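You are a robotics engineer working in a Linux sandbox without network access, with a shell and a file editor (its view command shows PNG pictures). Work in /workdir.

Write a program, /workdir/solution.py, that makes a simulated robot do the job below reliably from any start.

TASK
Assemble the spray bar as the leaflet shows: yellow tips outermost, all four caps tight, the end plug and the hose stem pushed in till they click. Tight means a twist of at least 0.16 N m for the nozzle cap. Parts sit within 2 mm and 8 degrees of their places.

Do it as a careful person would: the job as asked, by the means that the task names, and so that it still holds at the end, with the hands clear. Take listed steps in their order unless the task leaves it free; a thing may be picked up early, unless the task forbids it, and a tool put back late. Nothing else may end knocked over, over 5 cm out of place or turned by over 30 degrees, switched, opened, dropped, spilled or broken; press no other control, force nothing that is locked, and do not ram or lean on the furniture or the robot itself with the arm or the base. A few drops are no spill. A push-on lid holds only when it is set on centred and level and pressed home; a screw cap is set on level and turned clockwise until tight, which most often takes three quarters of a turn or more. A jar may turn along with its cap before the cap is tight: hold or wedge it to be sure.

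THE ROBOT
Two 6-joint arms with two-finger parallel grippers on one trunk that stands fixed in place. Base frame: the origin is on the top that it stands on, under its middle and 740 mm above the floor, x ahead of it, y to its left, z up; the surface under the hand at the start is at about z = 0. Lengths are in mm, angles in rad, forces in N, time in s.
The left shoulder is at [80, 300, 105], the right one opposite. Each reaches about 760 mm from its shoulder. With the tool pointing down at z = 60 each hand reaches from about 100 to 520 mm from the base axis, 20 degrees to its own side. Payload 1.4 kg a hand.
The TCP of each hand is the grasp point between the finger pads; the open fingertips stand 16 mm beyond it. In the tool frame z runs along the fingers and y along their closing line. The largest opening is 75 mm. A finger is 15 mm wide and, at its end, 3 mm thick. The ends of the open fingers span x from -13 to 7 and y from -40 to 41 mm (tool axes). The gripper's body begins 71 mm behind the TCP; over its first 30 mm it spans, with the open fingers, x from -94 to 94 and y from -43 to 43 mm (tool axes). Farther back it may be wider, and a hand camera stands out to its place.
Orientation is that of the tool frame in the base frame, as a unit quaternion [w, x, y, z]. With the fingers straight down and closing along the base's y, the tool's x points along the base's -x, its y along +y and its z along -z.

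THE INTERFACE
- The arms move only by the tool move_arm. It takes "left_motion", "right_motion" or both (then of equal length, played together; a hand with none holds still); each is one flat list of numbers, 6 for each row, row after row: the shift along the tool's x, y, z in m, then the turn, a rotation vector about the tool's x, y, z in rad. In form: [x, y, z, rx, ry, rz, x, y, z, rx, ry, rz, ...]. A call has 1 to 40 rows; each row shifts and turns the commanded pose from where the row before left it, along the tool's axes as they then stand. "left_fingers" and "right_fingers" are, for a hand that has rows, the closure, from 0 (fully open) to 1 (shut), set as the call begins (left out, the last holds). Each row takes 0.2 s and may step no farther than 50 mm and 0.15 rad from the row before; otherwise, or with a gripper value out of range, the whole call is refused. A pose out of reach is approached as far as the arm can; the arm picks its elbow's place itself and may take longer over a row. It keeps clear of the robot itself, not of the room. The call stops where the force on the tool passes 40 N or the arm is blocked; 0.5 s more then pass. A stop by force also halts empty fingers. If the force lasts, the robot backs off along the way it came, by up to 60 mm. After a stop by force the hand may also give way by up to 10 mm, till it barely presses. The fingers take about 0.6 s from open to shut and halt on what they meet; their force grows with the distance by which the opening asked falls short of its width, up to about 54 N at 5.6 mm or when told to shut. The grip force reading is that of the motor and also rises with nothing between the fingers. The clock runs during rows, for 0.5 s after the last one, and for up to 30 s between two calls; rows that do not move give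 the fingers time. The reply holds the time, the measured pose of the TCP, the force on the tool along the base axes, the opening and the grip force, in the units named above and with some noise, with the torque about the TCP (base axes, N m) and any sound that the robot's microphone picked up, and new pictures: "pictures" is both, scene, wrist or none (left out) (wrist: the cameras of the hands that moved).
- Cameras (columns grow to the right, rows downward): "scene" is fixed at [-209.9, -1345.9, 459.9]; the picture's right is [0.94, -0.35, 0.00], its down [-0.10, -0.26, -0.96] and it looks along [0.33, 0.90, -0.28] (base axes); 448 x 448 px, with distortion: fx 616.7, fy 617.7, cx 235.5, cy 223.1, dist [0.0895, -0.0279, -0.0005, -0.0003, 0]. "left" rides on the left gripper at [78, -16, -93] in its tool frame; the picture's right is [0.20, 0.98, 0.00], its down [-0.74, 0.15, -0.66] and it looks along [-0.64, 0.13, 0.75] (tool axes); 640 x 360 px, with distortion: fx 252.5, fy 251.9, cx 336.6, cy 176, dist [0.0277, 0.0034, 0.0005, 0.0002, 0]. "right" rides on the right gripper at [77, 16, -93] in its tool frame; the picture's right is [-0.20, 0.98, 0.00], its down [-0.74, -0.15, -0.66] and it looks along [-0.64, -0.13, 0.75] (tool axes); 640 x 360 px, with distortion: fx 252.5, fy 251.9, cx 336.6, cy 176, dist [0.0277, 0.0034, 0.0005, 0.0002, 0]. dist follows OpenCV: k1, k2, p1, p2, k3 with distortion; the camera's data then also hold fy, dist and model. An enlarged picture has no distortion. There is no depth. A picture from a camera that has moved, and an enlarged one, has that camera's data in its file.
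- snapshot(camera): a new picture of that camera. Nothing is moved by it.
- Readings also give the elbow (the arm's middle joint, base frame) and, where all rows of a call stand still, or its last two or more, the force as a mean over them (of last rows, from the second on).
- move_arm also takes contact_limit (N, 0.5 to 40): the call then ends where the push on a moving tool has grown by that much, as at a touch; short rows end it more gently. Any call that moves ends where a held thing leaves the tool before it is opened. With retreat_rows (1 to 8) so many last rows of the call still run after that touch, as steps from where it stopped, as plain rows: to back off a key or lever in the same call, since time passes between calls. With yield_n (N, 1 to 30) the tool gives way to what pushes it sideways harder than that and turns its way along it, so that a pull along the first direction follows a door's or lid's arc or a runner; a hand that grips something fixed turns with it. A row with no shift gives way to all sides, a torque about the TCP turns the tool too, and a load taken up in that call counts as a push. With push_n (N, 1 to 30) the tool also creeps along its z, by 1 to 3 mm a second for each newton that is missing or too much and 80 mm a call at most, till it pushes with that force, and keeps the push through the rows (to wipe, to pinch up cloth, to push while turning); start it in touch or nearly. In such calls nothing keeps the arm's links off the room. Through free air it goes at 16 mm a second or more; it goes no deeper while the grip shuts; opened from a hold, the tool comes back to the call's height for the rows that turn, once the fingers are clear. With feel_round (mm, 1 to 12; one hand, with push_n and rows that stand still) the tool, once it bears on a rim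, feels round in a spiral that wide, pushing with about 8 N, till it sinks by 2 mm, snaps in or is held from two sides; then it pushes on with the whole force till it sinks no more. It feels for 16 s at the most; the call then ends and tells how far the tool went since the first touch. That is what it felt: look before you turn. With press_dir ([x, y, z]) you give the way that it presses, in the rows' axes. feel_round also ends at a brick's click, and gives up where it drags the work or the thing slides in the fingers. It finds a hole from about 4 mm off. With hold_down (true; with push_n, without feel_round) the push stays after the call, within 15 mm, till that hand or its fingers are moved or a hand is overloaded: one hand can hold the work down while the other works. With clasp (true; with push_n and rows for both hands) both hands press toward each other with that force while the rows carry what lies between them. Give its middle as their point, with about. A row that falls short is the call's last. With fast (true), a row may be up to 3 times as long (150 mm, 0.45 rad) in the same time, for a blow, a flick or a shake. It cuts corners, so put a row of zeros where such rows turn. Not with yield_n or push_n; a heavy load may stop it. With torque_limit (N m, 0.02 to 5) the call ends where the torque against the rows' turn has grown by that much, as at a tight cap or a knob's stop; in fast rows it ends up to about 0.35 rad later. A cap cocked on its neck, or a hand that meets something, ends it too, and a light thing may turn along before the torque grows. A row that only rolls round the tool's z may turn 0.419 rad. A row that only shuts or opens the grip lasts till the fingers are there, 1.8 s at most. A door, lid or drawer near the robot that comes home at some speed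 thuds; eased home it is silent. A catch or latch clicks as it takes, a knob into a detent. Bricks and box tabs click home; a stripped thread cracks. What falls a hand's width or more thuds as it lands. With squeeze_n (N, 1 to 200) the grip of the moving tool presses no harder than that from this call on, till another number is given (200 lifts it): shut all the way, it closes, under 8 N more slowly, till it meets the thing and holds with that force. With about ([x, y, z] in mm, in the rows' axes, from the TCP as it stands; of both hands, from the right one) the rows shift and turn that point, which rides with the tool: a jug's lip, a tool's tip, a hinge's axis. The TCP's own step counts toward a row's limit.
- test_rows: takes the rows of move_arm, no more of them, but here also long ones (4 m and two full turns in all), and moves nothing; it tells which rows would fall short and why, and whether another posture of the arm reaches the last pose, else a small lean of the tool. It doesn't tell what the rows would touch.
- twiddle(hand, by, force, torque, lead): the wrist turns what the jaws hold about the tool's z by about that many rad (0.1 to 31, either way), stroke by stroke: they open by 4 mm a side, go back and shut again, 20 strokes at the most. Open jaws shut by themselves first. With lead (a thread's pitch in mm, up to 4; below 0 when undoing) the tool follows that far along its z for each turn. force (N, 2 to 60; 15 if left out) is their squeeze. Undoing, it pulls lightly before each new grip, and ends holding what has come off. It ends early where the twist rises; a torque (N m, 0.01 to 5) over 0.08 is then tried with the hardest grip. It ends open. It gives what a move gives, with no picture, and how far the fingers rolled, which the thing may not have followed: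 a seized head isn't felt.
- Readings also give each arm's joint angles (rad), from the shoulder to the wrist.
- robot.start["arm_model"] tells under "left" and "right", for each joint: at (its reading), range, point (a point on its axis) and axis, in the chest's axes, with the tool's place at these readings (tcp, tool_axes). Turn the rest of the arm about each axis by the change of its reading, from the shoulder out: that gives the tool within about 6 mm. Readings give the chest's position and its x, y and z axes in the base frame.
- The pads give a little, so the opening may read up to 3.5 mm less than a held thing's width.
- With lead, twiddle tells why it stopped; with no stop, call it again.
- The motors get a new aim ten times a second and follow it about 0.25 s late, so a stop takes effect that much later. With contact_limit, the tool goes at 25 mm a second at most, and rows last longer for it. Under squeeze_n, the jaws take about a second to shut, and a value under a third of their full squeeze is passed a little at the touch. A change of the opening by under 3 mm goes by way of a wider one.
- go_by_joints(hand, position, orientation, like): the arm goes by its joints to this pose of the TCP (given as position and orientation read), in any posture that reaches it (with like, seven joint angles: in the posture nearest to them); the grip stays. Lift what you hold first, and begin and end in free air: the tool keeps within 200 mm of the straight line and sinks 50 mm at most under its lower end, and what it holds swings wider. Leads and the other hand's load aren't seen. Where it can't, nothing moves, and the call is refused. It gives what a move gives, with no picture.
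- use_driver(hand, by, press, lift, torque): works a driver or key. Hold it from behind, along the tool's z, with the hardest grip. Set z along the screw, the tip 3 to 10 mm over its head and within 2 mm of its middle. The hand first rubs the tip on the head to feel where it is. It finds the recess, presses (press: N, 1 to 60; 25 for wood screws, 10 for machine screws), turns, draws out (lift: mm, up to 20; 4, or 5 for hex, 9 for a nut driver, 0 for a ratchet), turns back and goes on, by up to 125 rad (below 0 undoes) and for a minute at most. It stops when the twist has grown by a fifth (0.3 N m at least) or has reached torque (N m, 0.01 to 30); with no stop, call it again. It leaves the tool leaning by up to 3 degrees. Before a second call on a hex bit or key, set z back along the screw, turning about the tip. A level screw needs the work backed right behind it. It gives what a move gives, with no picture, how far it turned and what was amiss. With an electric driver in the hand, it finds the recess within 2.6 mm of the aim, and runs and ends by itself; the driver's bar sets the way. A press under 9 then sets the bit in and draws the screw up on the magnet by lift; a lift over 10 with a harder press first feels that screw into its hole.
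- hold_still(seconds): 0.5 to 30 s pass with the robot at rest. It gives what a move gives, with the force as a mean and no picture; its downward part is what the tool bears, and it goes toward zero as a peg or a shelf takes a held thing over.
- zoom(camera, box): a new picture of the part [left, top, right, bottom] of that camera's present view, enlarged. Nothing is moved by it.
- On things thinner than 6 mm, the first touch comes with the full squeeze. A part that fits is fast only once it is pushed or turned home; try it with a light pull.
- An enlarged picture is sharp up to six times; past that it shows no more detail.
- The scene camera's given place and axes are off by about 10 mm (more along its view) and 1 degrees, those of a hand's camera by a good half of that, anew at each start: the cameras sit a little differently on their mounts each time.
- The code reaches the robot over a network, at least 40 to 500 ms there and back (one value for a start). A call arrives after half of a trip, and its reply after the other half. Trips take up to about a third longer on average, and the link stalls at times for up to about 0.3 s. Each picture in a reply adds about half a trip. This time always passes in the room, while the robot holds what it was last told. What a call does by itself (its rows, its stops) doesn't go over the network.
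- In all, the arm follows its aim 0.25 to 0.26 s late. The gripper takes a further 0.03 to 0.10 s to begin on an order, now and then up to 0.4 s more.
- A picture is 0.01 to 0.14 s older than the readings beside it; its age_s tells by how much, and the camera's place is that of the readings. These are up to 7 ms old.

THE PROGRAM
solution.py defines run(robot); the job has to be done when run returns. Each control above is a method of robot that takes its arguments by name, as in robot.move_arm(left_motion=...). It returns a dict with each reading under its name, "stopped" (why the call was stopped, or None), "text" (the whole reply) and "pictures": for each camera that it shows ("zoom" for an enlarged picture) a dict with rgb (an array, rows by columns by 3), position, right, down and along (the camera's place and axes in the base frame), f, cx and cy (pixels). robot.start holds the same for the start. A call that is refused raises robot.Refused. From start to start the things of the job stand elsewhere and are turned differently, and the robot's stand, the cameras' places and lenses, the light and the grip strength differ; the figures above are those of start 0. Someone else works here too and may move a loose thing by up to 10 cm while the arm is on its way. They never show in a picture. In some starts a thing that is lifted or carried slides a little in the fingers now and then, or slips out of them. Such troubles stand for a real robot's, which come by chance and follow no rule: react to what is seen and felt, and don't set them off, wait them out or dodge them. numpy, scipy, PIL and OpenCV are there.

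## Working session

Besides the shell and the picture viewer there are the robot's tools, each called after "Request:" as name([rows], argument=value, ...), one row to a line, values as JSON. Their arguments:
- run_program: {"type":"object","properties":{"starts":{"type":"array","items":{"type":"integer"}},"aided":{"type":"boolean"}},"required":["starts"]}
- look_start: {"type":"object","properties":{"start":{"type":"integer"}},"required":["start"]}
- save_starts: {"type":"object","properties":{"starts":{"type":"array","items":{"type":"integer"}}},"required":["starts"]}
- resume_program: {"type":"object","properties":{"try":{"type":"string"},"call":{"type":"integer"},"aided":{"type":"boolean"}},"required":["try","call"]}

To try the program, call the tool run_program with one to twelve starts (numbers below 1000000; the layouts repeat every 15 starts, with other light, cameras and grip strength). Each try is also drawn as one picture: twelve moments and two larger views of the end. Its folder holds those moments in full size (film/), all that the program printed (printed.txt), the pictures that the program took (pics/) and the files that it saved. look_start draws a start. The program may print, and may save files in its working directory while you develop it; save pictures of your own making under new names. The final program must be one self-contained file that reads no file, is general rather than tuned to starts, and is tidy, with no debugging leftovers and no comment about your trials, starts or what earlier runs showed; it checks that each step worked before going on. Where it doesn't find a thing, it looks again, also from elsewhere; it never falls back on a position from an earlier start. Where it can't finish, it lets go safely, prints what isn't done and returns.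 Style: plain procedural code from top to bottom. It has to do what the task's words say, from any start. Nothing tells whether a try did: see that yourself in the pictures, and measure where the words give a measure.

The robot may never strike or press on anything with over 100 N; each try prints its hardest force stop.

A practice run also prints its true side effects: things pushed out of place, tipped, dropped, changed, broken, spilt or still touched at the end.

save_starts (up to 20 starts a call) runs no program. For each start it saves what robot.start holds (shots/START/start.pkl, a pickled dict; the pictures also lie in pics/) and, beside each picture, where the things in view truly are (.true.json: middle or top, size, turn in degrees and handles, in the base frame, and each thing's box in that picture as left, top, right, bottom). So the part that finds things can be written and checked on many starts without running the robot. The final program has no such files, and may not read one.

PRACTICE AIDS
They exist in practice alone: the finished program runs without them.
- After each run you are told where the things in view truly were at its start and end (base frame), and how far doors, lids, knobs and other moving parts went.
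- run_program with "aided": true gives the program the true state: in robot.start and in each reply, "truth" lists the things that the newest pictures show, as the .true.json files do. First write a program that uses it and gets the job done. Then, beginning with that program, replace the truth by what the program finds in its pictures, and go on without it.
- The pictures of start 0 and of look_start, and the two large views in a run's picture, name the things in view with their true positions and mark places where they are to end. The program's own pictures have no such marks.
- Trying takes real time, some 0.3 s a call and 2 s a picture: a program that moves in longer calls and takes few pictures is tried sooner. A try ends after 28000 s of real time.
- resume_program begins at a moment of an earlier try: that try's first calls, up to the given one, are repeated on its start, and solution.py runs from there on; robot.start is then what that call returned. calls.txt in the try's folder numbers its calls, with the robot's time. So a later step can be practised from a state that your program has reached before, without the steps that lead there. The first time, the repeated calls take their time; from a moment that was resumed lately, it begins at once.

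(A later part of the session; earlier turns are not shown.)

Request:
run_program(starts=[41,42,43,48,49,50,53,54], aided=true)

```text
start 41: the program ran to its end; ended at 1032 s after 482 calls; force stops 0; side effects: none; picture: runs/027_start41/film.png
truly, at the start (base frame, mm): tip filter middle [272.0, 323.0, 15.0], turned 14.0 degrees; spray tip middle [146.0, 304.0, 11.0], turned 169.0 degrees; tip filter middle [39.0, 583.0, 15.0], turned 95.0 degrees; tip filter middle [270.0, 361.0, 15.0], turned -118.0 degrees; spray tip middle [164.0, 0.0, 11.0], turned -44.0 degrees; tip filter middle [291.0, 150.0, 15.0], turned -106.0 degrees; spray tip middle [255.0, 258.0, 11.0], turned -157.0 degrees; nozzle cap middle [96.0, 631.0, 11.0], turned -12.0 degrees; nozzle cap middle [347.0, 529.0, 11.0], turned -127.0 degrees; nozzle cap middle [67.0, 110.0, 11.0], turned -45.0 degrees; nozzle cap middle [450.0, 34.0, 11.0], turned -67.0 degrees; end plug middle [458.0, 631.0, 10.0], turned -116.0 degrees; hose stem middle [365.0, 76.0, 10.0], turned 146.0 degrees; clogged screen middle [410.0, -340.0, 25.0], turned -90.0 degrees; blue ring nut middle [320.0, -340.0, 9.0], turned -90.0 degrees; spray bar leaflet middle [580.0, 347.0, 133.0], turned -80.0 degrees
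truly, at the end (base frame, mm): spray tip middle [340.0, 457.0, 89.0], turned 35.0 degrees; spray tip middle [340.0, 379.0, 89.0], turned 156.0 degrees; spray tip middle [340.0, 301.0, 89.0], turned 122.0 degrees; tip filter middle [340.0, 223.0, 69.0], turned 0.0 degrees; spray tip middle [340.0, 223.0, 89.0], turned -112.0 degrees; nozzle cap middle [340.0, 457.0, 79.0], turned -127.0 degrees; nozzle cap middle [340.0, 379.0, 79.0], turned -60.0 degrees; nozzle cap middle [340.0, 301.0, 79.0], turned 44.0 degrees; nozzle cap middle [340.0, 223.0, 79.0], turned 44.0 degrees; end plug middle [340.0, 510.0, 40.0], turned 0.0 degrees; hose stem middle [340.0, 161.0, 40.0], turned 3.0 degrees; clean screen middle [230.0, -630.0, 25.0], turned -90.0 degrees; clear strainer dome middle [230.0, -360.0, 29.0], turned -90.0 degrees; blue ring nut middle [320.0, -340.0, 9.0], turned -90.0 degrees; red scrap tray middle [370.0, -690.0, 18.0], turned -90.0 degrees; strainer leaflet middle [599.0, -490.0, 133.0], turned -90.0 degrees
The spray bar is assembled.

start 42: the program ran to its end; ended at 1184 s after 540 calls; force stops 0; side effects: none; picture: runs/027_start42/film.png
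truly, at the start (base frame, mm): tip filter middle [282.0, 205.0, 15.0], turned -30.0 degrees; spray tip middle [229.0, -93.0, 15.0], turned -100.0 degrees; tip filter middle [274.0, 151.0, 15.0], turned -1.0 degrees; spray tip middle [138.0, -21.0, 11.0], turned 13.0 degrees; tip filter middle [165.0, 46.0, 15.0], turned -36.0 degrees; spray tip middle [402.0, 64.0, 11.0], turned -60.0 degrees; tip filter middle [454.0, -49.0, 15.0], turned 133.0 degrees; spray tip middle [161.0, 250.0, 11.0], turned -22.0 degrees; nozzle cap middle [435.0, 326.0, 11.0], turned -106.0 degrees; nozzle cap middle [440.0, 135.0, 11.0], turned 101.0 degrees; nozzle cap middle [94.0, -115.0, 11.0], turned 40.0 degrees; nozzle cap middle [312.0, -189.0, 11.0], turned -147.0 degrees; end plug middle [355.0, 340.0, 10.0], turned -130.0 degrees; hose stem middle [315.0, -64.0, 10.0], turned 168.0 degrees; clogged screen middle [410.0, -540.0, 25.0], turned -90.0 degrees; spray bar leaflet middle [603.0, 121.0, 133.0], turned -88.0 degrees
truly, at the end (base frame, mm): tip filter middle [340.0, 179.0, 69.0], turned 30.0 degrees; spray tip middle [340.0, 23.0, 89.0], turned -99.0 degrees; tip filter middle [340.0, 257.0, 69.0], turned 118.0 degrees; spray tip middle [340.0, 102.0, 89.0], turned 72.0 degrees; tip filter middle [340.0, 101.0, 69.0], turned 99.0 degrees; spray tip middle [340.0, 179.0, 89.0], turned 14.0 degrees; tip filter middle [340.0, 23.0, 69.0], turned 165.0 degrees; spray tip middle [340.0, 257.0, 89.0], turned -6.0 degrees; nozzle cap middle [340.0, 257.0, 79.0], turned 122.0 degrees; nozzle cap middle [340.0, 179.0, 79.0], turned 72.0 degrees; nozzle cap middle [340.0, 101.0, 79.0], turned 153.0 degrees; nozzle cap middle [340.0, 23.0, 79.0], turned -74.0 degrees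; end plug middle [340.0, 310.0, 40.0], turned 3.0 degrees; hose stem middle [340.0, -39.0, 40.0], turned 180.0 degrees; clear strainer dome middle [230.0, -560.0, 29.0], turned -90.0 degrees; blue ring nut middle [320.0, -540.0, 9.0], turned -90.0 degrees
The spray bar is assembled.

start 43: the program ran to its end; ended at 1165 s after 478 calls; force stops 0; side effects: none; picture: runs/027_start43/film.png
truly, at the start (base frame, mm): tip filter middle [249.0, 230.0, 15.0], turned 128.0 degrees; spray tip middle [250.0, 34.0, 11.0], turned 143.0 degrees; tip filter middle [318.0, -131.0, 21.0], turned -137.0 degrees; spray tip middle [283.0, -90.0, 11.0], turned 69.0 degrees; tip filter middle [280.0, -203.0, 15.0], turned -91.0 degrees; spray tip middle [165.0, -345.0, 11.0], turned -158.0 degrees; tip filter middle [313.0, 11.0, 15.0], turned 157.0 degrees; spray tip middle [441.0, -335.0, 11.0], turned 58.0 degrees; nozzle cap middle [320.0, 151.0, 11.0], turned 48.0 degrees; nozzle cap middle [369.0, 31.0, 11.0], turned -109.0 degrees; nozzle cap middle [278.0, -397.0, 11.0], turned -99.0 degrees; nozzle cap middle [127.0, -531.0, 11.0], turned 147.0 degrees; end plug middle [416.0, 160.0, 10.0], turned -79.0 degrees; hose stem middle [413.0, -416.0, 10.0], turned 135.0 degrees; spray bar leaflet middle [579.0, -75.0, 133.0], turned -94.0 degrees
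truly, at the end (base frame, mm): spray tip middle [340.0, -43.0, 89.0], turned 99.0 degrees; spray tip middle [340.0, -121.0, 89.0], turned 128.0 degrees; spray tip middle [340.0, -199.0, 89.0], turned -158.0 degrees; tip filter middle [340.0, -121.0, 69.0], turned -129.0 degrees; spray tip middle [340.0, -277.0, 89.0], turned -153.0 degrees; nozzle cap middle [340.0, -43.0, 79.0], turned -44.0 degrees; nozzle cap middle [340.0, -121.0, 79.0], turned -127.0 degrees; nozzle cap middle [340.0, -199.0, 79.0], turned 33.0 degrees; nozzle cap middle [340.0, -277.0, 79.0], turned -123.0 degrees; end plug middle [340.0, 10.0, 40.0], turned 180.0 degrees; hose stem middle [340.0, -339.0, 40.0], turned 1.0 degrees; clear strainer dome middle [230.0, -860.0, 29.0], turned -90.0 degrees; clogged screen middle [410.0, -840.0, 25.0], turned -90.0 degrees
The spray bar is assembled.

start 48: the program ran to its end; ended at 1269 s after 501 calls; force stops 0; side effects: none; picture: runs/027_start48/film.png
truly, at the start (base frame, mm): tip filter middle [307.0, 187.0, 15.0], turned -111.0 degrees; spray tip middle [155.0, 0.0, 11.0], turned 143.0 degrees; tip filter middle [366.0, 112.0, 15.0], turned -59.0 degrees; spray tip middle [277.0, -343.0, 11.0], turned 54.0 degrees; tip filter middle [434.0, -47.0, 15.0], turned -170.0 degrees; spray tip middle [417.0, -137.0, 11.0], turned -57.0 degrees; tip filter middle [7.0, 184.0, 15.0], turned 146.0 degrees; nozzle cap middle [399.0, 166.0, 11.0], turned 71.0 degrees; nozzle cap middle [149.0, 138.0, 11.0], turned 148.0 degrees; nozzle cap middle [423.0, -244.0, 11.0], turned -74.0 degrees; nozzle cap middle [282.0, -52.0, 11.0], turned -47.0 degrees; end plug middle [305.0, 105.0, 10.0], turned -119.0 degrees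; hose stem middle [323.0, -269.0, 10.0], turned 178.0 degrees; spray bar leaflet middle [589.0, -100.0, 133.0], turned -90.0 degrees
truly, at the end (base frame, mm): tip filter middle [340.0, 57.0, 69.0], turned -67.0 degrees; spray tip middle [340.0, 57.0, 89.0], turned -96.0 degrees; spray tip middle [340.0, -99.0, 89.0], turned 54.0 degrees; tip filter middle [340.0, -177.0, 69.0], turned 159.0 degrees; spray tip middle [340.0, -21.0, 89.0], turned -11.0 degrees; tip filter middle [340.0, -21.0, 69.0], turned 175.0 degrees; spray tip middle [340.0, -177.0, 89.0], turned -25.0 degrees; nozzle cap middle [340.0, 57.0, 79.0], turned 136.0 degrees; nozzle cap middle [340.0, -21.0, 79.0], turned 33.0 degrees; nozzle cap middle [340.0, -177.0, 79.0], turned 7.0 degrees; nozzle cap middle [340.0, -99.0, 79.0], turned -60.0 degrees; end plug middle [340.0, 110.0, 40.0], turned 179.0 degrees; hose stem middle [340.0, -239.0, 40.0], turned 1.0 degrees; clear strainer dome middle [230.0, -760.0, 29.0], turned -90.0 degrees; blue ring nut middle [320.0, -740.0, 9.0], turned -90.0 degrees; clogged screen middle [410.0, -740.0, 25.0], turned -90.0 degrees
The spray bar is assembled.

start 49: the program ran to its end; ended at 1164 s after 530 calls; force stops 0; side effects: none; picture: runs/027_start49/film.png
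truly, at the start (base frame, mm): tip filter middle [31.0, 142.0, 15.0], turned 98.0 degrees; spray tip middle [305.0, -327.0, 11.0], turned -24.0 degrees; tip filter middle [182.0, 211.0, 15.0], turned -135.0 degrees; spray tip middle [377.0, -441.0, 11.0], turned -117.0 degrees; tip filter middle [457.0, -209.0, 15.0], turned 18.0 degrees; spray tip middle [449.0, -25.0, 11.0], turned -124.0 degrees; tip filter middle [81.0, -152.0, 15.0], turned 41.0 degrees; spray tip middle [404.0, -28.0, 11.0], turned -78.0 degrees; nozzle cap middle [253.0, 241.0, 11.0], turned 157.0 degrees; nozzle cap middle [103.0, -65.0, 11.0], turned -102.0 degrees; nozzle cap middle [247.0, -432.0, 11.0], turned -81.0 degrees; nozzle cap middle [383.0, -297.0, 11.0], turned -55.0 degrees; end plug middle [382.0, 258.0, 10.0], turned -97.0 degrees; hose stem middle [434.0, -331.0, 10.0], turned 142.0 degrees; spray bar leaflet middle [595.0, -92.0, 133.0], turned -87.0 degrees
truly, at the end (base frame, mm): tip filter middle [340.0, -21.0, 69.0], turned 52.0 degrees; spray tip middle [340.0, -177.0, 89.0], turned 111.0 degrees; tip filter middle [340.0, 57.0, 69.0], turned 167.0 degrees; spray tip middle [340.0, -99.0, 89.0], turned 63.0 degrees; tip filter middle [340.0, -177.0, 69.0], turned -13.0 degrees; spray tip middle [340.0, -21.0, 89.0], turned -140.0 degrees; tip filter middle [340.0, -99.0, 69.0], turned 56.0 degrees; spray tip middle [340.0, 58.0, 89.0], turned -138.0 degrees; nozzle cap middle [340.0, 57.0, 79.0], turned 136.0 degrees; nozzle cap middle [340.0, -21.0, 79.0], turned -167.0 degrees; nozzle cap middle [340.0, -177.0, 79.0], turned 61.0 degrees; nozzle cap middle [340.0, -99.0, 79.0], turned -160.0 degrees; end plug middle [340.0, 110.0, 40.0], turned 180.0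 degrees; hose stem middle [340.0, -239.0, 40.0], turned 5.0 degrees; clear strainer dome middle [230.0, -760.0, 29.0], turned -90.0 degrees; blue ring nut middle [320.0, -740.0, 9.0], turned -90.0 degrees
The spray bar is assembled.

start 50: the program ran to its end; ended at 1262 s after 484 calls; force stops 0; side effects: none; picture: runs/027_start50/film.png
truly, at the start (base frame, mm): tip filter middle [283.0, -178.0, 15.0], turned 16.0 degrees; spray tip middle [466.0, -374.0, 11.0], turned 168.0 degrees; tip filter middle [301.0, 173.0, 15.0], turned -90.0 degrees; spray tip middle [188.0, -450.0, 11.0], turned 45.0 degrees; tip filter middle [142.0, 15.0, 15.0], turned -43.0 degrees; spray tip middle [75.0, -456.0, 11.0], turned 68.0 degrees; tip filter middle [160.0, -29.0, 15.0], turned 101.0 degrees; spray tip middle [421.0, -500.0, 11.0], turned -72.0 degrees; nozzle cap middle [234.0, 248.0, 11.0], turned -126.0 degrees; nozzle cap middle [452.0, -49.0, 11.0], turned 178.0 degrees; nozzle cap middle [379.0, -430.0, 11.0], turned -93.0 degrees; nozzle cap middle [440.0, -126.0, 11.0], turned 109.0 degrees; end plug middle [464.0, 121.0, 10.0], turned -116.0 degrees; hose stem middle [290.0, -477.0, 10.0], turned 118.0 degrees; spray bar leaflet middle [606.0, -246.0, 133.0], turned -88.0 degrees
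truly, at the end (base frame, mm): tip filter middle [340.0, -277.0, 69.0], turned -104.0 degrees; spray tip middle [340.0, -43.0, 89.0], turned -163.0 degrees; tip filter middle [340.0, -43.0, 69.0], turned -105.0 degrees; spray tip middle [340.0, -121.0, 89.0], turned 166.0 degrees; tip filter middle [340.0, -121.0, 69.0], turned -118.0 degrees; spray tip middle [340.0, -199.0, 89.0], turned -96.0 degrees; tip filter middle [340.0, -199.0, 69.0], turned -40.0 degrees; spray tip middle [340.0, -277.0, 89.0], turned -56.0 degrees; nozzle cap middle [340.0, -43.0, 79.0], turned 138.0 degrees; nozzle cap middle [340.0, -121.0, 79.0], turned -118.0 degrees; nozzle cap middle [340.0, -277.0, 79.0], turned 31.0 degrees; nozzle cap middle [340.0, -199.0, 79.0], turned -150.0 degrees; end plug middle [340.0, 10.0, 40.0], turned 179.0 degrees; hose stem middle [340.0, -339.0, 40.0], turned 179.0 degrees; clear strainer dome middle [230.0, -860.0, 29.0], turned -90.0 degrees; clogged screen middle [410.0, -840.0, 25.0], turned -90.0 degrees
The spray bar is assembled.

start 53: the program ran to its end; ended at 1360 s after 619 calls; force stops 0; side effects: none; picture: runs/027_start53/film.png
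truly, at the start (base frame, mm): tip filter middle [184.0, -193.0, 7.0], turned 115.0 degrees; spray tip middle [149.0, -383.0, 8.0], turned 88.0 degrees; tip filter middle [382.0, 28.0, 15.0], turned 156.0 degrees; spray tip middle [135.0, -60.0, 11.0], turned -100.0 degrees; tip filter middle [278.0, -143.0, 15.0], turned -84.0 degrees; spray tip middle [415.0, -98.0, 11.0], turned 131.0 degrees; tip filter middle [380.0, -352.0, 15.0], turned 16.0 degrees; spray tip middle [405.0, -230.0, 11.0], turned -157.0 degrees; nozzle cap middle [520.0, 98.0, 11.0], turned -179.0 degrees; nozzle cap middle [348.0, -463.0, 11.0], turned 77.0 degrees; nozzle cap middle [45.0, -450.0, 11.0], turned 123.0 degrees; end plug middle [268.0, 127.0, 10.0], turned -92.0 degrees; hose stem middle [292.0, -549.0, 10.0], turned 166.0 degrees; spray bar leaflet middle [581.0, -223.0, 133.0], turned -96.0 degrees
truly, at the end (base frame, mm): spray tip middle [340.0, -93.0, 89.0], turned 20.0 degrees; spray tip middle [340.0, -171.0, 89.0], turned -115.0 degrees; spray tip middle [340.0, -249.0, 89.0], turned -169.0 degrees; spray tip middle [340.0, -327.0, 89.0], turned -66.0 degrees; nozzle cap middle [340.0, -93.0, 79.0], turned 135.0 degrees; nozzle cap middle [340.0, -171.0, 79.0], turned -149.0 degrees; nozzle cap middle [340.0, -327.0, 79.0], turned -17.0 degrees; nozzle cap middle [340.0, -249.0, 79.0], turned -150.0 degrees; end plug middle [340.0, -40.0, 40.0], turned 180.0 degrees; hose stem middle [340.0, -389.0, 40.0], turned 2.0 degrees; clear strainer dome middle [230.0, -910.0, 29.0], turned -90.0 degrees; clogged screen middle [410.0, -890.0, 25.0], turned -90.0 degrees
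The spray bar is assembled.

start 54: the program ran to its end; ended at 1168 s after 551 calls; force stops 0; side effects: none; picture: runs/027_start54/film.png
truly, at the start (base frame, mm): tip filter middle [296.0, 340.0, 15.0], turned 38.0 degrees; spray tip middle [311.0, -222.0, 11.0], turned -155.0 degrees; tip filter middle [278.0, 49.0, 15.0], turned -75.0 degrees; spray tip middle [291.0, 114.0, 11.0], turned 89.0 degrees; tip filter middle [117.0, -112.0, 15.0], turned 105.0 degrees; spray tip middle [129.0, -377.0, 11.0], turned 17.0 degrees; tip filter middle [417.0, 165.0, 15.0], turned 38.0 degrees; spray tip middle [379.0, -335.0, 11.0], turned -128.0 degrees; nozzle cap middle [216.0, 242.0, 11.0], turned 22.0 degrees; nozzle cap middle [395.0, 112.0, 11.0], turned 81.0 degrees; nozzle cap middle [158.0, -452.0, 11.0], turned 18.0 degrees; nozzle cap middle [115.0, -39.0, 11.0], turned -108.0 degrees; end plug middle [303.0, 192.0, 10.0], turned -124.0 degrees; hose stem middle [360.0, -251.0, 10.0], turned 119.0 degrees; spray bar leaflet middle [595.0, 48.0, 133.0], turned -87.0 degrees
truly, at the end (base frame, mm): spray tip middle [340.0, 58.0, 89.0], turned -141.0 degrees; tip filter middle [340.0, -99.0, 69.0], turned 149.0 degrees; spray tip middle [340.0, -21.0, 89.0], turned -64.0 degrees; tip filter middle [340.0, -177.0, 69.0], turned 15.0 degrees; spray tip middle [340.0, -177.0, 89.0], turned -8.0 degrees; nozzle cap middle [340.0, 57.0, 79.0], turned -69.0 degrees; nozzle cap middle [340.0, -21.0, 79.0], turned 146.0 degrees; nozzle cap middle [340.0, -177.0, 79.0], turned -163.0 degrees; nozzle cap middle [340.0, -99.0, 79.0], turned -133.0 degrees; end plug middle [340.0, 110.0, 40.0], turned 179.0 degrees; hose stem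 middle [340.0, -239.0, 40.0], turned 0.0 degrees; clear strainer dome middle [230.0, -760.0, 29.0], turned -90.0 degrees; blue ring nut middle [320.0, -740.0, 9.0], turned -90.0 degrees; clogged screen middle [410.0, -740.0, 25.0], turned -90.0 degrees
The spray bar is assembled.
```

```bash
cd /workdir; ls; wc -l src/*.py; N=40 python dev/d.py '027_*'
```

```text
dev
pics
runs
shots
solution.py
src
start0
   123 src/10_geometry.py
    87 src/20_shapes.py
   154 src/30_pictures.py
    33 src/35_spots.py
    55 src/40_calibration.py
   135 src/45_map.py
    96 src/50_motion.py
   153 src/55_room.py
    61 src/60_survey.py
   158 src/62_find.py
   152 src/65_identify.py
   245 src/70_plan.py
   206 src/75_handle.py
   320 src/80_fitting.py
   153 src/90_main.py
  2131 total
===== 027_start41
122 PLAN yellow [138.1 303.9 0.] [0. 0. 1.] (12.5,'left',0.79,-0.2,3,[332.6,456.9,78.]) 2.6
450 PLAN blue [358.7 102.1 8.7] [0.1 -1. 0.] (3.2,'left',0.0,1.46,'blue',[332.4,186.5,40.]) 1.2
453 examined ([357.4,101.8,9.2],[0.1,-1. ,-0.],0.99) [('e stem',[365,76,10],90)]
468 >> ['heard: pop']
===== 027_start42
189 PLAN black [318.8 -192.3 -0.8] [0. 0. 1.] (2.4,'right',0.0,0.3,0,[348.2,16. ,73.5]) 2.3
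192 examined ([318.3,-192. ,-1.],[0,0,1.],0.95) [('le cap',[312,-189,11],0)]
207 >> ['right hand out of reach,approached as far as the arm can: row 6 (row 6: joint 4 at its end (1 is at the shoulder); short by 5.0 m']
451 PLAN blue [311.9 -44.3 10.1] [0.4 -0.9 -0.] (3.7,'right',3.4,-1.42,'blue',[347.9,-20.4,40.]) 1.2
454 examined ([311.1,-44.9,9.4],[0.4,-0.9,-0.],0.95) [('e stem',[315,-64,10],90)]
471 >> ['heard: pop']
504 >> ['stops so far: 1','stopped in row 7 (right hand): the arm was blocked (hand on something outside); the commanded pose is now the measured one']
508 MISS
515 laid down [343.6 -122. 12.1] [-0.5 0.9 -0.]
===== 027_start43
77 PLAN green [319.7 -129. 0.] [0. 0. 1.] (12.0,'right',0.0,0.6,0,[342.8,-275.4,54.]) 3.9
232 PLAN black [322.5 149.9 -1.4] [0. 0. 1.] (2.3,'left',0.0,0.3,3,[341.8,-41.4,73.5]) 1.2
235 examined ([322.8,152.8,-1.8],[0,0,1.],0.92) [('le cap',[320,151,11],0)]
250 >> ['left hand out of reach,approached as far as the arm can: row 5 (row 5: joint 4 at its end (1 is at the shoulder); short by 6.0 mm']
290 PLAN black [283. -394.2 -1.] [0. -0. 1.] (2.0,'right',0.0,0.15,1,[342.4,-197.4,73.5]) 1.4
293 examined ([281.5,-392.4,-1.4],[0,0,1.],0.86) [('le cap',[278,-397,11],0)]
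295 MISS
295 PLAN black [281.5 -392.4 -1.4] [0. 0. 1.] (2.3,'right',3.4,0.15,1,[342.4,-197.4,73.5]) 1.0
298 examined ([299.3,-411.1,1.9],[-0,0,1.],0.36) []
298 MISS
298 LOST None
===== 027_start48
385 PLAN black [274.6 -52.4 -0.] [0. 0. 1.] (4.0,'left',0.0,0.6,1,[331.8,-101.2,73.5]) 2.7
389 examined ([276.7,-56.9,1.2],[0,-0,1.],0.83) [('le cap',[282,-52,11],0)]
409 >> ['left hand out of reach,approached as far as the arm can: row 4 (row 4: joint 4 at its end (1 is at the shoulder); short by 7.0 mm']
410 >> ['left hand out of reach,approached as far as the arm can: row 14 (row 14: joint 4 at its end (1 is at the shoulder); short by 35.0']
471 PLAN blue [300.2 -248.6 10.5] [0.6 -0.8 0.] (3.0,'right',0.0,0.99,'blue',[331.7,-215.6,40.]) 0.8
474 examined ([299.2,-249.6,11.3],[0.6,-0.8,0.],0.95) [('e stem',[323,-269,10],90)]
491 >> ['heard: pop']
===== 027_start49
244 PLAN black [247.6 -429.1 0.4] [0. 0. 1.] (2.2,'right',0.0,0.15,0,[336.9,-175.4,73.5]) 1.0
247 examined ([247.1,-431.2,0.2],[0,-0,1.],0.91) [('le cap',[247,-432,11],0)]
259 set in 3.1 [1.4 1.3 -27.4] [0.5,0.2,0.1]
494 PLAN blue [434.4 -301.6 8.9] [-0. -1. 0.] (2.4,'right',3.14,-1.4,'blue',[336.9,-211.8,40.]) 1.1
497 examined ([432.1,-300.4,9.4],[0,-1,-0.],0.96) [('e stem',[434,-331,10],90)]
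516 >> ['heard: pop']
===== 027_start50
209 PLAN black [234.2 250.5 -1.3] [0. 0. 1.] (2.9,'left',0.0,0.3,3,[341. ,-39.4,73.5]) 2.0
212 examined ([233.3,251.6,-1.6],[0,0,1.],0.88) [('le cap',[234,248,11],0)]
227 >> ['left hand out of reach,approached as far as the arm can: row 5 (row 5: joint 4 at its end (1 is at the shoulder); short by 7.0 mm']
===== 027_start53
109 PLAN green [192.1 -180.5 5.8] [-0.6 -0.8 0.2] (2.5,'left',0.26,1.75,None,[157.2,92.6,5.1]) 31.7
113 examined ([191.2,-184.6,12.1],[-0.6,-0.8,0.2],0.8) [('filter',[184,-193,7],81)]
129 laid down [157.8 92.6 6.9] [0.9 0.5 0.2]
129 PLAN green [157.8 92.6 6.9] [0.9 0.5 0.2] (3.5,'left',3.4,-0.71,None,[170,100,-0.]) 1.7
132 examined ([151.8,96.7,9.3],[0.8,0.5,0.2],1.0) [('filter',[169,104,7],81)]
147 laid down [171.9 99.9 1.7] [-0. 0. 1.]
192 PLAN yellow [136.5 -382.6 12.7] [1. 0.1 -0.3] (7.9,'right',0.26,1.97,None,[364.9,51.2,10.6]) 8.9
197 examined ([137.1,-380.4,13.7],[1. ,0.1,-0.2],1.0) [('ay tip',[149,-383,8],104)]
211 laid down [365.3 51.6 10.5] [0.5 0.8 -0.2]
211 PLAN yellow [365.3 51.6 10.5] [0.5 0.8 -0.2] (6.8,'left',0.0,1.23,3,[338.4,-91.3,78.]) 0.3
215 examined ([364.5,50.7,11.4],[0.6,0.8,-0.2],1.0) [('ay tip',[371,60,8],104)]
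224 held [-1.7 1.7 4.1] [0.7 0.8 -7.8] 0.98 37
295 PLAN black [521.9 96.2 -0.5] [0. -0. 1.] (3.3,'left',0.0,0.45,3,[338.4,-91.3,73.5]) 0.4
298 examined ([522.3,97.7,0.2],[0,0,1.],0.97) [('le cap',[520,98,11],0)]
321 >> ['left hand out of reach,approached as far as the arm can: row 6 (row 6: joint 4 at its end (1 is at the shoulder); short by 7.0 mm']
358 PLAN black [344.9 -461.4 -0.5] [0. 0. 1.] (1.6,'right',0.0,0.15,0,[338. ,-325.3,73.5]) 1.0
361 examined ([345.8,-458.8,-0.4],[0,0,1.],0.9) [('le cap',[348,-463,11],0)]
375 set in 4.2 [0.7 0.4 -27.5] [0.8,-0.1,6.1]
376 set in 3.9 [0.7 0. -27.9] [1.6,-0.2,9.7]
466 PLAN black [318.2 -108.3 0.] [0. 0. 1.] None 2.2
469 examined ([319.1,-90. ,2.2],[-0,0,1.],0.51) []
469 MISS
469 LOST None
===== 027_start54
175 PLAN red [127.6 -376.8 0.] [0. 0. 1.] (6.7,'right',4.45,-0.2,1,[339.9,-101.4,78.]) 1.5
180 examined ([127.4,-376.9,2.8],[0,0,1.],1.0) [('ay tip',[129,-377,11],0)]
183 >> ["right hand out of reach,approached as far as the arm can: row 5 (row 5: the arm would meet the robot's body; short by 3.0 mm and "]
185 >> ["right hand out of reach,approached as far as the arm can: row 2 (row 2: the arm would meet the robot's body; short by 3.0 mm and "]
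202 PLAN red [291.6 112.3 0.] [0. 0. 1.] (2.6,'right',1.57,0.15,2,[340.4,-23.4,78.]) 2.0
205 examined ([291.7,113.2,0.4],[0,-0,1.],1.0) [('ay tip',[291,114,11],0)]
216 held [3.1 -0.5 -1.3] [-3.1 0.3 -4.7] 0.98 38
359 PLAN black [394.1 107.7 -2.6] [0. -0. 1.] (2.9,'left',3.14,0.45,2,[340.4,-23.4,73.5]) 1.6
362 examined ([395.8,107.1,-2.6],[0,-0,1.],0.93) [('le cap',[395,112,11],0)]
379 >> ['left hand out of reach,approached as far as the arm can: row 5 (row 5: joint 4 at its end (1 is at the shoulder); short by 7.0 mm']
```

```bash
cd /workdir; cat dev/build.sh; cat dev/full.py; cat dev/logger.py; cat src/10_geometry.py src/20_shapes.py src/30_pictures.py
```

```text
#!/bin/bash
# usage: build.sh [experiment.py]
cd /workdir; cat src/*.py > solution.py
if [ -n "$1" ]; then cat dev/logger.py "$1" >> solution.py; fi
python -c "compile(open('/workdir/solution.py').read(),'s','exec')" && wc -l solution.py


import pickle, traceback, time
np.set_printoptions(precision=1, suppress=True, linewidth=250, legacy='1.25')
class Log:
    def __init__(s,robot): s.r=robot; s.log=[('start',{},robot.start)]; s.start=robot.start; s.Refused=robot.Refused; s.truth=robot.start.get('truth',[])
    def __getattr__(s,n):
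        f=getattr(s.r,n)
        def g(**k):
            r=f(**k); keep=dict(r)
            if 'pictures' in r: keep['pictures']={c:dict(p,rgb=cv2.imencode('.jpg',p['rgb'],[cv2.IMWRITE_JPEG_QUALITY,97,cv2.IMWRITE_JPEG_SAMPLING_FACTOR,cv2.IMWRITE_JPEG_SAMPLING_FACTOR_444])[1]) for c,p in r['pictures'].items()}
            if r.get('truth'): s.truth=r['truth']
            s.log.append((n,k,keep))
            ex=[l for l in r['text'].split('\n') if n=='move_arm' and not l.startswith(('left_','right_','left joints','right joints','chest','time_s'))]
            if ex: note('   >>',[l[:130] for l in ex])
            return r
        return g
def slim(job): return {k:v for k,v in job.items() if k not in ('robot','reply','views')}
def truth_near(job,p):
    T=[t for t in job['robot'].truth if norm(np.array(t['centre'])-p)<35]
    return [(t['name'][-6:],[round(c) for c in t['centre']],t['tilt']) for t in T]
def main(job): assemble(job); report(job)
def run(robot):
    robot=Log(robot); JOB[0]=dict(robot=robot); job=new_job(robot); JOB[0]=job
    try: main(job)
    except Exception: print(traceback.format_exc()[-1200:])
    finally:
        pickle.dump(robot.log,open('log.pkl','wb')); pickle.dump(slim(job),open('job.pkl','wb')); pickle.dump(FITS,open('fits.pkl','wb'))
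SHOWN=[0]; JOB=[None]; FITS=[]
def note(*a): open('notes.txt','a').write('%d '%(len(JOB[0]['robot'].log)-1)+' '.join(str(x) for x in a)+'\n')
def show(view,name,fits,hiding=()):
    im=np.ascontiguousarray(np.clip(view['rgb']**0.8*255,0,255).astype(np.uint8)); t=''
    if 'hidden' in view: cv2.drawContours(im,cv2.findContours(view['hidden'],cv2.RETR_LIST,cv2.CHAIN_APPROX_SIMPLE)[0],-1,(0,255,255),1)
    for layers,fit in fits or []:
        t+=' %.2f'%fit['match']
        for k,(sh,col,lo,hi) in enumerate(layers):
            p,_=outline(view,sh,fit['position'],fit['axes'],list(hiding)+[q for l in layers[k+1:] for q in placed(l[0],fit['position'],fit['axes'])]); p=p[(p[:,2]>=lo)&(p[:,2]<=hi)]
            for u in project(view,p@fit['axes'].T+fit['position']): cv2.circle(im,tuple(np.round(u*8).astype(int).tolist()),12,(255,0,255),-1,cv2.LINE_AA,3)
    n=len(JOB[0]['robot'].log)-1
    FITS.append(dict(i=n,name=name,colours=[l[1] for l in fits[0][0]] if fits else None,fit=fits[0][1] if fits else None,hiding=[np.float32(h) for h in hiding],place=view['place'],axes=view['axes'],
                     hidden=cv2.imencode('.png',view['hidden'])[1] if 'hidden' in view else None))
    cv2.putText(im,'%d %s%s'%(n,name,t),(5,25),0,0.9,(255,0,255),2); SHOWN[0]+=1
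    cv2.imwrite('dbg_%03d_%03d_%s.jpg'%(SHOWN[0],n,name),im[...,::-1],[cv2.IMWRITE_JPEG_QUALITY,80])
import itertools

import cv2
import numpy as np
from scipy import ndimage
from scipy.spatial.transform import Rotation

# ---------------------------------------------------------------- geometry
# Lengths are in mm, angles in rad. A pose is a pair (position, 3 x 3 matrix of axes).

SIDE = {'left': 1, 'right': -1}
OTHER = {'left': 'right', 'right': 'left'}
UP = np.array([0., 0., 1.])
DOWN = np.diag([-1., 1., -1.])
HALF = np.pi / 2
JOINT_LOW = np.array([-2.583, -1.536, 0.035, -1.536, 0.035, -2.059])
JOINT_HIGH = np.array([2.583, 2.059, 3.054, 1.536, 3.107, 2.059])
UPPER_ARM, FOREARM, WRIST, HAND = 264.07, np.array([-60., 0., 245.]), 74., np.array([44., 0., 166.3])


def turn(vector):
    return cv2.Rodrigues(np.array(vector, float))[0]


def turn_vector(matrix):
    return Rotation.from_matrix(matrix).as_rotvec()


def rot_x(a):
    c, s = np.cos(a), np.sin(a)
    return np.array([[1, 0, 0], [0, c, -s], [0, s, c]])


def rot_y(a):
    c, s = np.cos(a), np.sin(a)
    return np.array([[c, 0, s], [0, 1, 0], [-s, 0, c]])


def rot_z(a):
    c, s = np.cos(a), np.sin(a)
    return np.array([[c, -s, 0], [s, c, 0], [0, 0, 1]])


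def norm(v):
    return float(np.linalg.norm(v))


def unit(v):
    return np.array(v, float) / norm(v)


def wrap(a, period=2 * np.pi):
    return (a + period / 2) % period - period / 2


def angle_between(a, b):
    return float(np.arccos(np.clip(unit(a) @ unit(b), -1, 1)))


def relative(frame, pose):
    """A pose in the axes of a frame."""
    return (pose[0] - frame[0]) @ frame[1], frame[1].T @ pose[1]


def holding_at(in_hand, position, axes):
    """The pose of the tool that puts what rides on it at this pose."""
    tool = axes @ in_hand[1].T
    return position - tool @ in_hand[0], tool


def tool_axes(yaw, lean=0.):
    """Fingers down, the camera looking toward yaw; lean swings the fingertips that way."""
    return rot_z(yaw) @ rot_y(-lean) @ DOWN


def arm_foot(hand):
    return np.array([60., 300. * SIDE[hand], 105.])


def arm_chain(hand, q):
    """Shoulder, elbow, the two wrist joints, the TCP and the tool's axes at the joint angles q."""
    swing, pitch = rot_z(q[0]), q[1] + q[2] + q[3]
    shoulder = arm_foot(hand) + swing @ [20., 0., 0.]
    elbow = shoulder + swing @ rot_y(q[1]) @ [0., 0., UPPER_ARM]
    wrist = elbow + swing @ rot_y(q[1] + q[2]) @ FOREARM
    neck = wrist + swing @ rot_y(pitch) @ [0., 0., WRIST]
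    axes = swing @ rot_y(pitch) @ rot_x(q[4] - HALF) @ rot_z(q[5])
    return shoulder, elbow, wrist, neck, neck + axes @ HAND, axes


def forward(hand, q):
    return arm_chain(hand, q)[4:]


def inverse(hand, position, axes, margin=0.):
    """Joint angles of a pose, or None if it is out of reach or within margin of a joint's end."""
    neck = position - axes @ HAND - arm_foot(hand)
    swing = np.arctan2(neck[1], neck[0])
    m = rot_z(-swing) @ axes
    pitch = np.arctan2(m[0, 2], m[2, 2]) % (2 * np.pi)
    out = np.hypot(neck[0], neck[1]) - 20 - WRIST * np.sin(pitch)
    high = neck[2] - WRIST * np.cos(pitch)
    fore = norm(FOREARM)
    k = (out * out + high * high - UPPER_ARM ** 2 - fore ** 2) / (2 * UPPER_ARM * fore)
    if abs(k) > 1:
        return None
    bend = np.arccos(k)
    q1 = np.arctan2(out, high) - np.arctan2(fore * np.sin(bend), UPPER_ARM + fore * k)
    q2 = bend + np.arctan2(-FOREARM[0], FOREARM[2])
    q = np.array([swing, q1, q2, pitch - q1 - q2, HALF - np.arcsin(np.clip(m[1, 2], -1, 1)),
                  np.arctan2(m[1, 0], m[1, 1])])
    return q if np.all(q > JOINT_LOW + margin) and np.all(q < JOINT_HIGH - margin) else None


def mirrored(q):
    return np.array([-q[0], q[1], q[2], q[3], np.pi - q[4], -q[5]])


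def read_pose(reply, hand):
    w, x, y, z = reply[hand + '_orientation']
    return np.array(reply[hand + '_position'], float), Rotation.from_quat([x, y, z, w]).as_matrix()




# ---------------------------------------------------------------- shapes
# A shape is a list of convex pieces, each a cloud of points; z runs along the part's axis.

def round_piece(*rings, sides=40, phase=0.):
    a = phase + np.arange(sides) * 2 * np.pi / sides
    return np.vstack([np.c_[r * np.cos(a), r * np.sin(a), np.full(sides, float(z))] for r, z in rings])


def box_piece(x, y, z):
    return np.array([[a, b, c] for a in x for b in y for c in z], float)


FINGER = ((16., 5.4, -6.25, 2.8), (-12.9, 7., -28.2, 6.7), (-58., 8., -51., 24.5))  # z, front, back, thickness


def finger_shape(opening):
    cuts = [np.array([(front, 0, z), (back, 0, z), (front, thick, z), (back, 2.8, z)]) + [0, opening / 2, 0]
            for z, front, back, thick in FINGER]
    return [np.vstack(cuts[k:k + 2]) * [1, side, 1] for k in (0, 1) for side in (-1, 1)]


def hexagon(low, high):
    return round_piece((10.9, low), (11.45, low + 0.5), (11.45, high - 0.5), (10.9, high), sides=6, phase=HALF)


# Each part's origin is the middle of the end that goes in first.
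FILTER_BODY = round_piece((4.3, 0), (5.15, 0.9), (5.15, 22))
FILTER_RING = round_piece((8.45, 22), (8.75, 22.3), (8.75, 29.45), (8.2, 30))
SHAPE = {
    'filter': [FILTER_BODY, FILTER_RING],
    'tip': [round_piece((2.6, 0), (3.45, 0.85), (3.45, 6)), round_piece((8.4, 5.9), (8.75, 6.25), (8.75, 8.5), (8.4, 8.85)),
            round_piece((5.97, 8.85), (5.97, 19.1), (4.07, 21))],
    'cap': [round_piece((14.7, 0), (14.8, 0.3), (14.85, 21.9)), box_piece((14, 20.8), (-1.85, 1.85), (2.4, 20.9)),
            box_piece((-20.8, -14), (-1.85, 1.85), (2.4, 20.9))],
    'plug': [round_piece((3.9, 0), (5, 1.1), (5, 13)), hexagon(13, 33)],
    'stem': [round_piece((4.75, 0), (5.92, 1.2), (5.92, 13)), hexagon(13, 33), round_piece((5.1, 33), (5.6, 46), (4.6, 51))]}
SOCKET_NECK = round_piece((11.3, -9.5), (11.3, -24))
PORT = round_piece((11.22, 0), (11.22, -5))
PORT_PIPE = round_piece((10.2, -5), (10.2, -16))
PORT_NOSE = round_piece((10.2, 0), (10.2, 1))
CAP_HOLE = [round_piece((6.7, 22), (6.7, 21.9))]
KIND = {'green': 'filter', 'red': 'tip', 'yellow': 'tip', 'black': 'cap', 'orange': 'plug', 'blue': 'stem'}
LENGTH = {'filter': 30., 'tip': 21., 'cap': 22., 'plug': 33., 'stem': 51.}
RESTING_TILTS = {'filter': (0., 1.41, np.pi), 'tip': (0., 0.8, 1.82, np.pi), 'cap': (0.,), 'plug': (HALF,), 'stem': (HALF,)}

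# The bar's frame: the origin on the table under its middle, y toward the orange end.
SOCKET_PLACES = np.array([[0., y, 76.] for y in (-117, -39, 39, 117)])
PORT_PLACES = {'blue': np.array([0., -165.5, 40.]), 'orange': np.array([0., 165.5, 40.])}


def layers_of(colour):
    """The outlines that a part of that colour is known by."""
    if colour == 'green':
        return [([FILTER_RING], 'green', 0, 30)]
    if colour == 'black':
        return [(SHAPE['cap'], 'black', 0, 22), (CAP_HOLE, 'any', 0, 22)]
    return [(SHAPE[KIND[colour]], colour, 0, 51)]


def placed(shape, position, axes):
    return [piece @ axes.T + position for piece in shape]


def middle_of(part):
    return part['position'] + part['axes'][:, 2] * LENGTH[part['kind']] / 2


def is_upright(part):
    return part['axes'][2, 2] > 0.95


def attitudes_at(tilt, count):
    """The axes of a part that rests at this tilt: for so many headings, unless it stands on end."""
    headings = np.arange(count if np.sin(tilt) > 0.1 else 1) * 2 * np.pi / count
    return [rot_z(heading) @ rot_y(tilt) for heading in headings]


def lowest_point(kind, axes):
    return (np.vstack(SHAPE[kind]) @ axes[2]).min()


def ground_under(part):
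    return part['position'][2] + lowest_point(part['kind'], part['axes'])


# ---------------------------------------------------------------- pictures

def white_of(rgb):
    """The colour of the grey table top, which fills most of a wrist picture."""
    pixels = rgb.reshape(-1, 3)[::11].astype(np.float32)
    bright = pixels.mean(1)
    grey = (bright > np.percentile(bright, 45)) & (np.ptp(pixels, axis=1) < 0.25 * bright)
    return np.median(pixels[grey if grey.sum() > 100 else slice(None)], 0)


def project(view, points):
    d = (np.asarray(points, float) - view['place']) @ view['axes']
    x = d[..., :2] / np.maximum(d[..., 2:], 1.)
    r2 = np.minimum((x * x).sum(-1, keepdims=True), 6.)
    k = view['dist']
    tangential = 2 * x * (x @ [k[3], k[2]])[..., None] + r2 * [k[3], k[2]]
    return (x * (1 + k[0] * r2 + k[1] * r2 * r2) + tangential) * view['f'] + view['centre']


def sight(view, pixel):
    """The direction, in the camera's axes and with z = 1, that a pixel looks in."""
    k = np.array([[view['f'][0], 0, view['centre'][0]], [0, view['f'][1], view['centre'][1]], [0, 0, 1]])
    return np.r_[cv2.undistortPoints(np.array(pixel, float).reshape(1, 1, 2), k, view['dist']).ravel(), 1.]


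def on_level(view, pixel, z):
    ray = view['axes'] @ sight(view, pixel)
    return view['place'] + ray * (z - view['place'][2]) / min(ray[2], -1e-3)


def sample(image, pixels):
    return ndimage.map_coordinates(image, [pixels[..., 1], pixels[..., 0]], order=1, mode='nearest')


def in_picture(view, pixels, border=2):
    rows, columns = view['size']
    return np.all((pixels > border) & (pixels < [columns - 1 - border, rows - 1 - border]), -1)


TINT = {'green': (-.5, 1, -.5), 'red': (1, -.5, -.5), 'yellow': (.5, .5, -1), 'brass': (1, 0, -1),
        'orange': (1, -1.5, .5), 'blue': (-1, 0, 1)}


def tint(view, colour):
    """An image that is high where that colour is and flat over greys; for black, high where it is dark and dull."""
    if colour not in view['cache']:
        rgb = cv2.GaussianBlur(view['rgb'], (0, 0), 0.7)
        if colour == 'lit or shaded green':
            excess = np.maximum(rgb[..., 1] - rgb[..., ::2].max(2), 0)
            view['cache'][colour] = 0.5 * np.tanh(7 * excess / (rgb.mean(2) + 0.03))
        else:
            view['cache'][colour] = rgb @ np.float32(TINT[colour]) if colour in TINT else rgb.min(2) - 2 * rgb.max(2)
    return view['cache'][colour]


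def inside_hull(hull, pixels, margin):
    edge = np.roll(hull, -1, 0) - hull
    normal = np.c_[edge[:, 1], -edge[:, 0]] / np.maximum(np.linalg.norm(edge, axis=1, keepdims=True), 1e-9)
    return (pixels @ normal.T - (hull * normal).sum(1)).max(1) < margin


def hull_of(view, points):
    pixels = project(view, points)
    order = cv2.convexHull(pixels.astype(np.float32), returnPoints=False).ravel()
    return order, pixels[order]


def outline(view, shape, position, axes, hiding=(), spacing=None):
    """Points along the silhouette of a shape (in its own frame) and their outward normals in the picture."""
    hulls = [hull_of(view, piece @ axes.T + position) for piece in shape]
    covers = [hull_of(view, piece)[1] for piece in hiding]
    spacing = spacing or max(1.5, np.ptp(np.vstack([h for _, h in hulls]), axis=0).max() / 35)
    points, normals = [], []
    for i, (piece, (order, hull)) in enumerate(zip(shape, hulls)):
        edge = np.roll(hull, -1, 0) - hull
        length = np.maximum(np.linalg.norm(edge, axis=1), 1e-9)
        ends = np.cumsum(length)
        along = np.arange(spacing / 2, ends[-1], spacing)
        k = np.searchsorted(ends, along)
        share = ((along - ends[k] + length[k]) / length[k])[:, None]
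        point = piece[order][k] * (1 - share) + np.roll(piece[order], -1, 0)[k] * share
        pixel = hull[k] + edge[k] * share
        keep = in_picture(view, pixel)
        if 'hidden' in view:
            keep &= sample(view['hidden'], pixel) == 0
        for j, (_, other) in enumerate(hulls):
            if j != i:
                keep &= ~inside_hull(other, pixel, 0.5 * spacing)
        for cover in covers:
            keep &= ~inside_hull(cover, pixel, view['f'][0] / 130)
        points.append(point[keep])
        normals.append((np.c_[edge[:, 1], -edge[:, 0]] / length[:, None])[k][keep])
    return np.vstack(points), np.vstack(normals)


def find_edges(view, colour, pixels, normals, reach):
    """Along each normal, the offset of the steepest fall of a colour (for 'any': of any change), and its size."""
    step = max(0.5, reach / 20)
    offsets = np.arange(-reach - step, reach + 1.5 * step, step)
    profile = sample(tint(view, colour), pixels[:, None] + normals[:, None] * offsets[:, None])
    fall = ndimage.gaussian_filter1d(profile, max(0.6, 0.6 / step), axis=1, order=1, mode='nearest') / -step
    if colour == 'any':
        fall = np.abs(fall)
    weighted = fall * np.exp(-0.5 * (offsets / reach) ** 2)
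    k = weighted[:, 1:-1].argmax(1) + 1
    rows = np.arange(len(k))
    a, b, c = fall[rows, k - 1], fall[rows, k], fall[rows, k + 1]
    fine = np.clip(0.5 * (a - c) / np.minimum(a - 2 * b + c, -1e-9), -0.5, 0.5)
    return offsets[k] + fine * step, b


def fit_shape(view, layers, position, axes, shift_sd, turn_sd, reach=3., hiding=()):
    """Move a pose until its outlines lie on the picture's edges.

    layers holds (shape, colour, lowest z, highest z of the outline to use), the hindmost first. shift_sd (base
    axes) and turn_sd (the part's axes) tell how far the pose may stray. Returns the pose, the share of the
    outline that lies on an edge (match) and the length of that share in mm (seen)."""
    start, start_axes = position, axes
    position, axes = np.array(position, float), np.array(axes, float)
    scale = view['f'][0] / max((position - view['place']) @ view['axes'][:, 2], 30.)
    weight = 1 / np.r_[np.broadcast_to(shift_sd, 3), np.broadcast_to(turn_sd, 3)] ** 2
    noise = max(0.25, 0.08 * scale)
    for shrink in (1., 0.7, 0.45, 0.3, 0.2, 0.15):
        span = max(reach * shrink * scale, 0.7 * scale, 2.)
        points, normals, offsets, falls = [], [], [], []
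        for k, (shape, colour, low, high) in enumerate(layers):
            in_front = [piece for layer in layers[k + 1:] for piece in placed(layer[0], position, axes)]
            point, normal = outline(view, shape, position, axes, [*hiding, *in_front])
            within = (point[:, 2] >= low) & (point[:, 2] <= high)
            point, normal = point[within], normal[within]
            if len(point):
                colour = 'lit or shaded green' if colour == 'green' and shrink > 0.4 else colour
                offset, fall = find_edges(view, colour, project(view, point @ axes.T + position), normal, span)
                points.append(point), normals.append(normal), offsets.append(offset)
                falls.append(np.clip(fall / np.clip(np.percentile(fall, 70), 0.004, 0.03) * 3, 0, 1) ** 2 * (fall > 0.002))
        if sum(map(len, points)) < 8:
            return dict(position=start, axes=start_axes, match=0., seen=0.)
        points, normals, offsets, falls = map(np.concatenate, (points, normals, offsets, falls))
        pixels = project(view, points @ axes.T + position)
        moved = [points @ axes.T + position + 0.01 * e for e in np.eye(3)]
        moved += [points @ (axes @ turn(1e-3 * e)).T + position for e in np.eye(3)]
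        slope = np.stack([((project(view, m) - pixels) * normals).sum(1) for m in moved], 1) / ([0.01] * 3 + [1e-3] * 3)
        strayed = np.r_[position - start, turn_vector(start_axes.T @ axes)]
        change, tolerance = np.zeros(6), max(span / 3, 2.5 * noise)
        for _ in range(4):
            miss = offsets - slope @ change
            trust = falls / (1 + (miss / tolerance) ** 2) ** 2 / noise ** 2 * min(1., 30 / len(miss))
            info = slope.T @ (slope * trust[:, None])
            change = np.linalg.solve(info + np.diag(weight), slope.T @ (trust * offsets) - weight * strayed)
            tolerance = max(0.6 * tolerance, 2.5 * noise)
        position, axes = position + change[:3], axes @ turn(change[3:])
    good = (np.abs(offsets - slope @ change) < max(0.8, 0.3 * scale)) & (falls > 0.3)
    steps = np.linalg.norm(np.diff(pixels, axis=0), axis=1)
    return dict(position=position, axes=axes, match=float(good.mean()), seen=good.sum() * np.median(steps) / scale)
```

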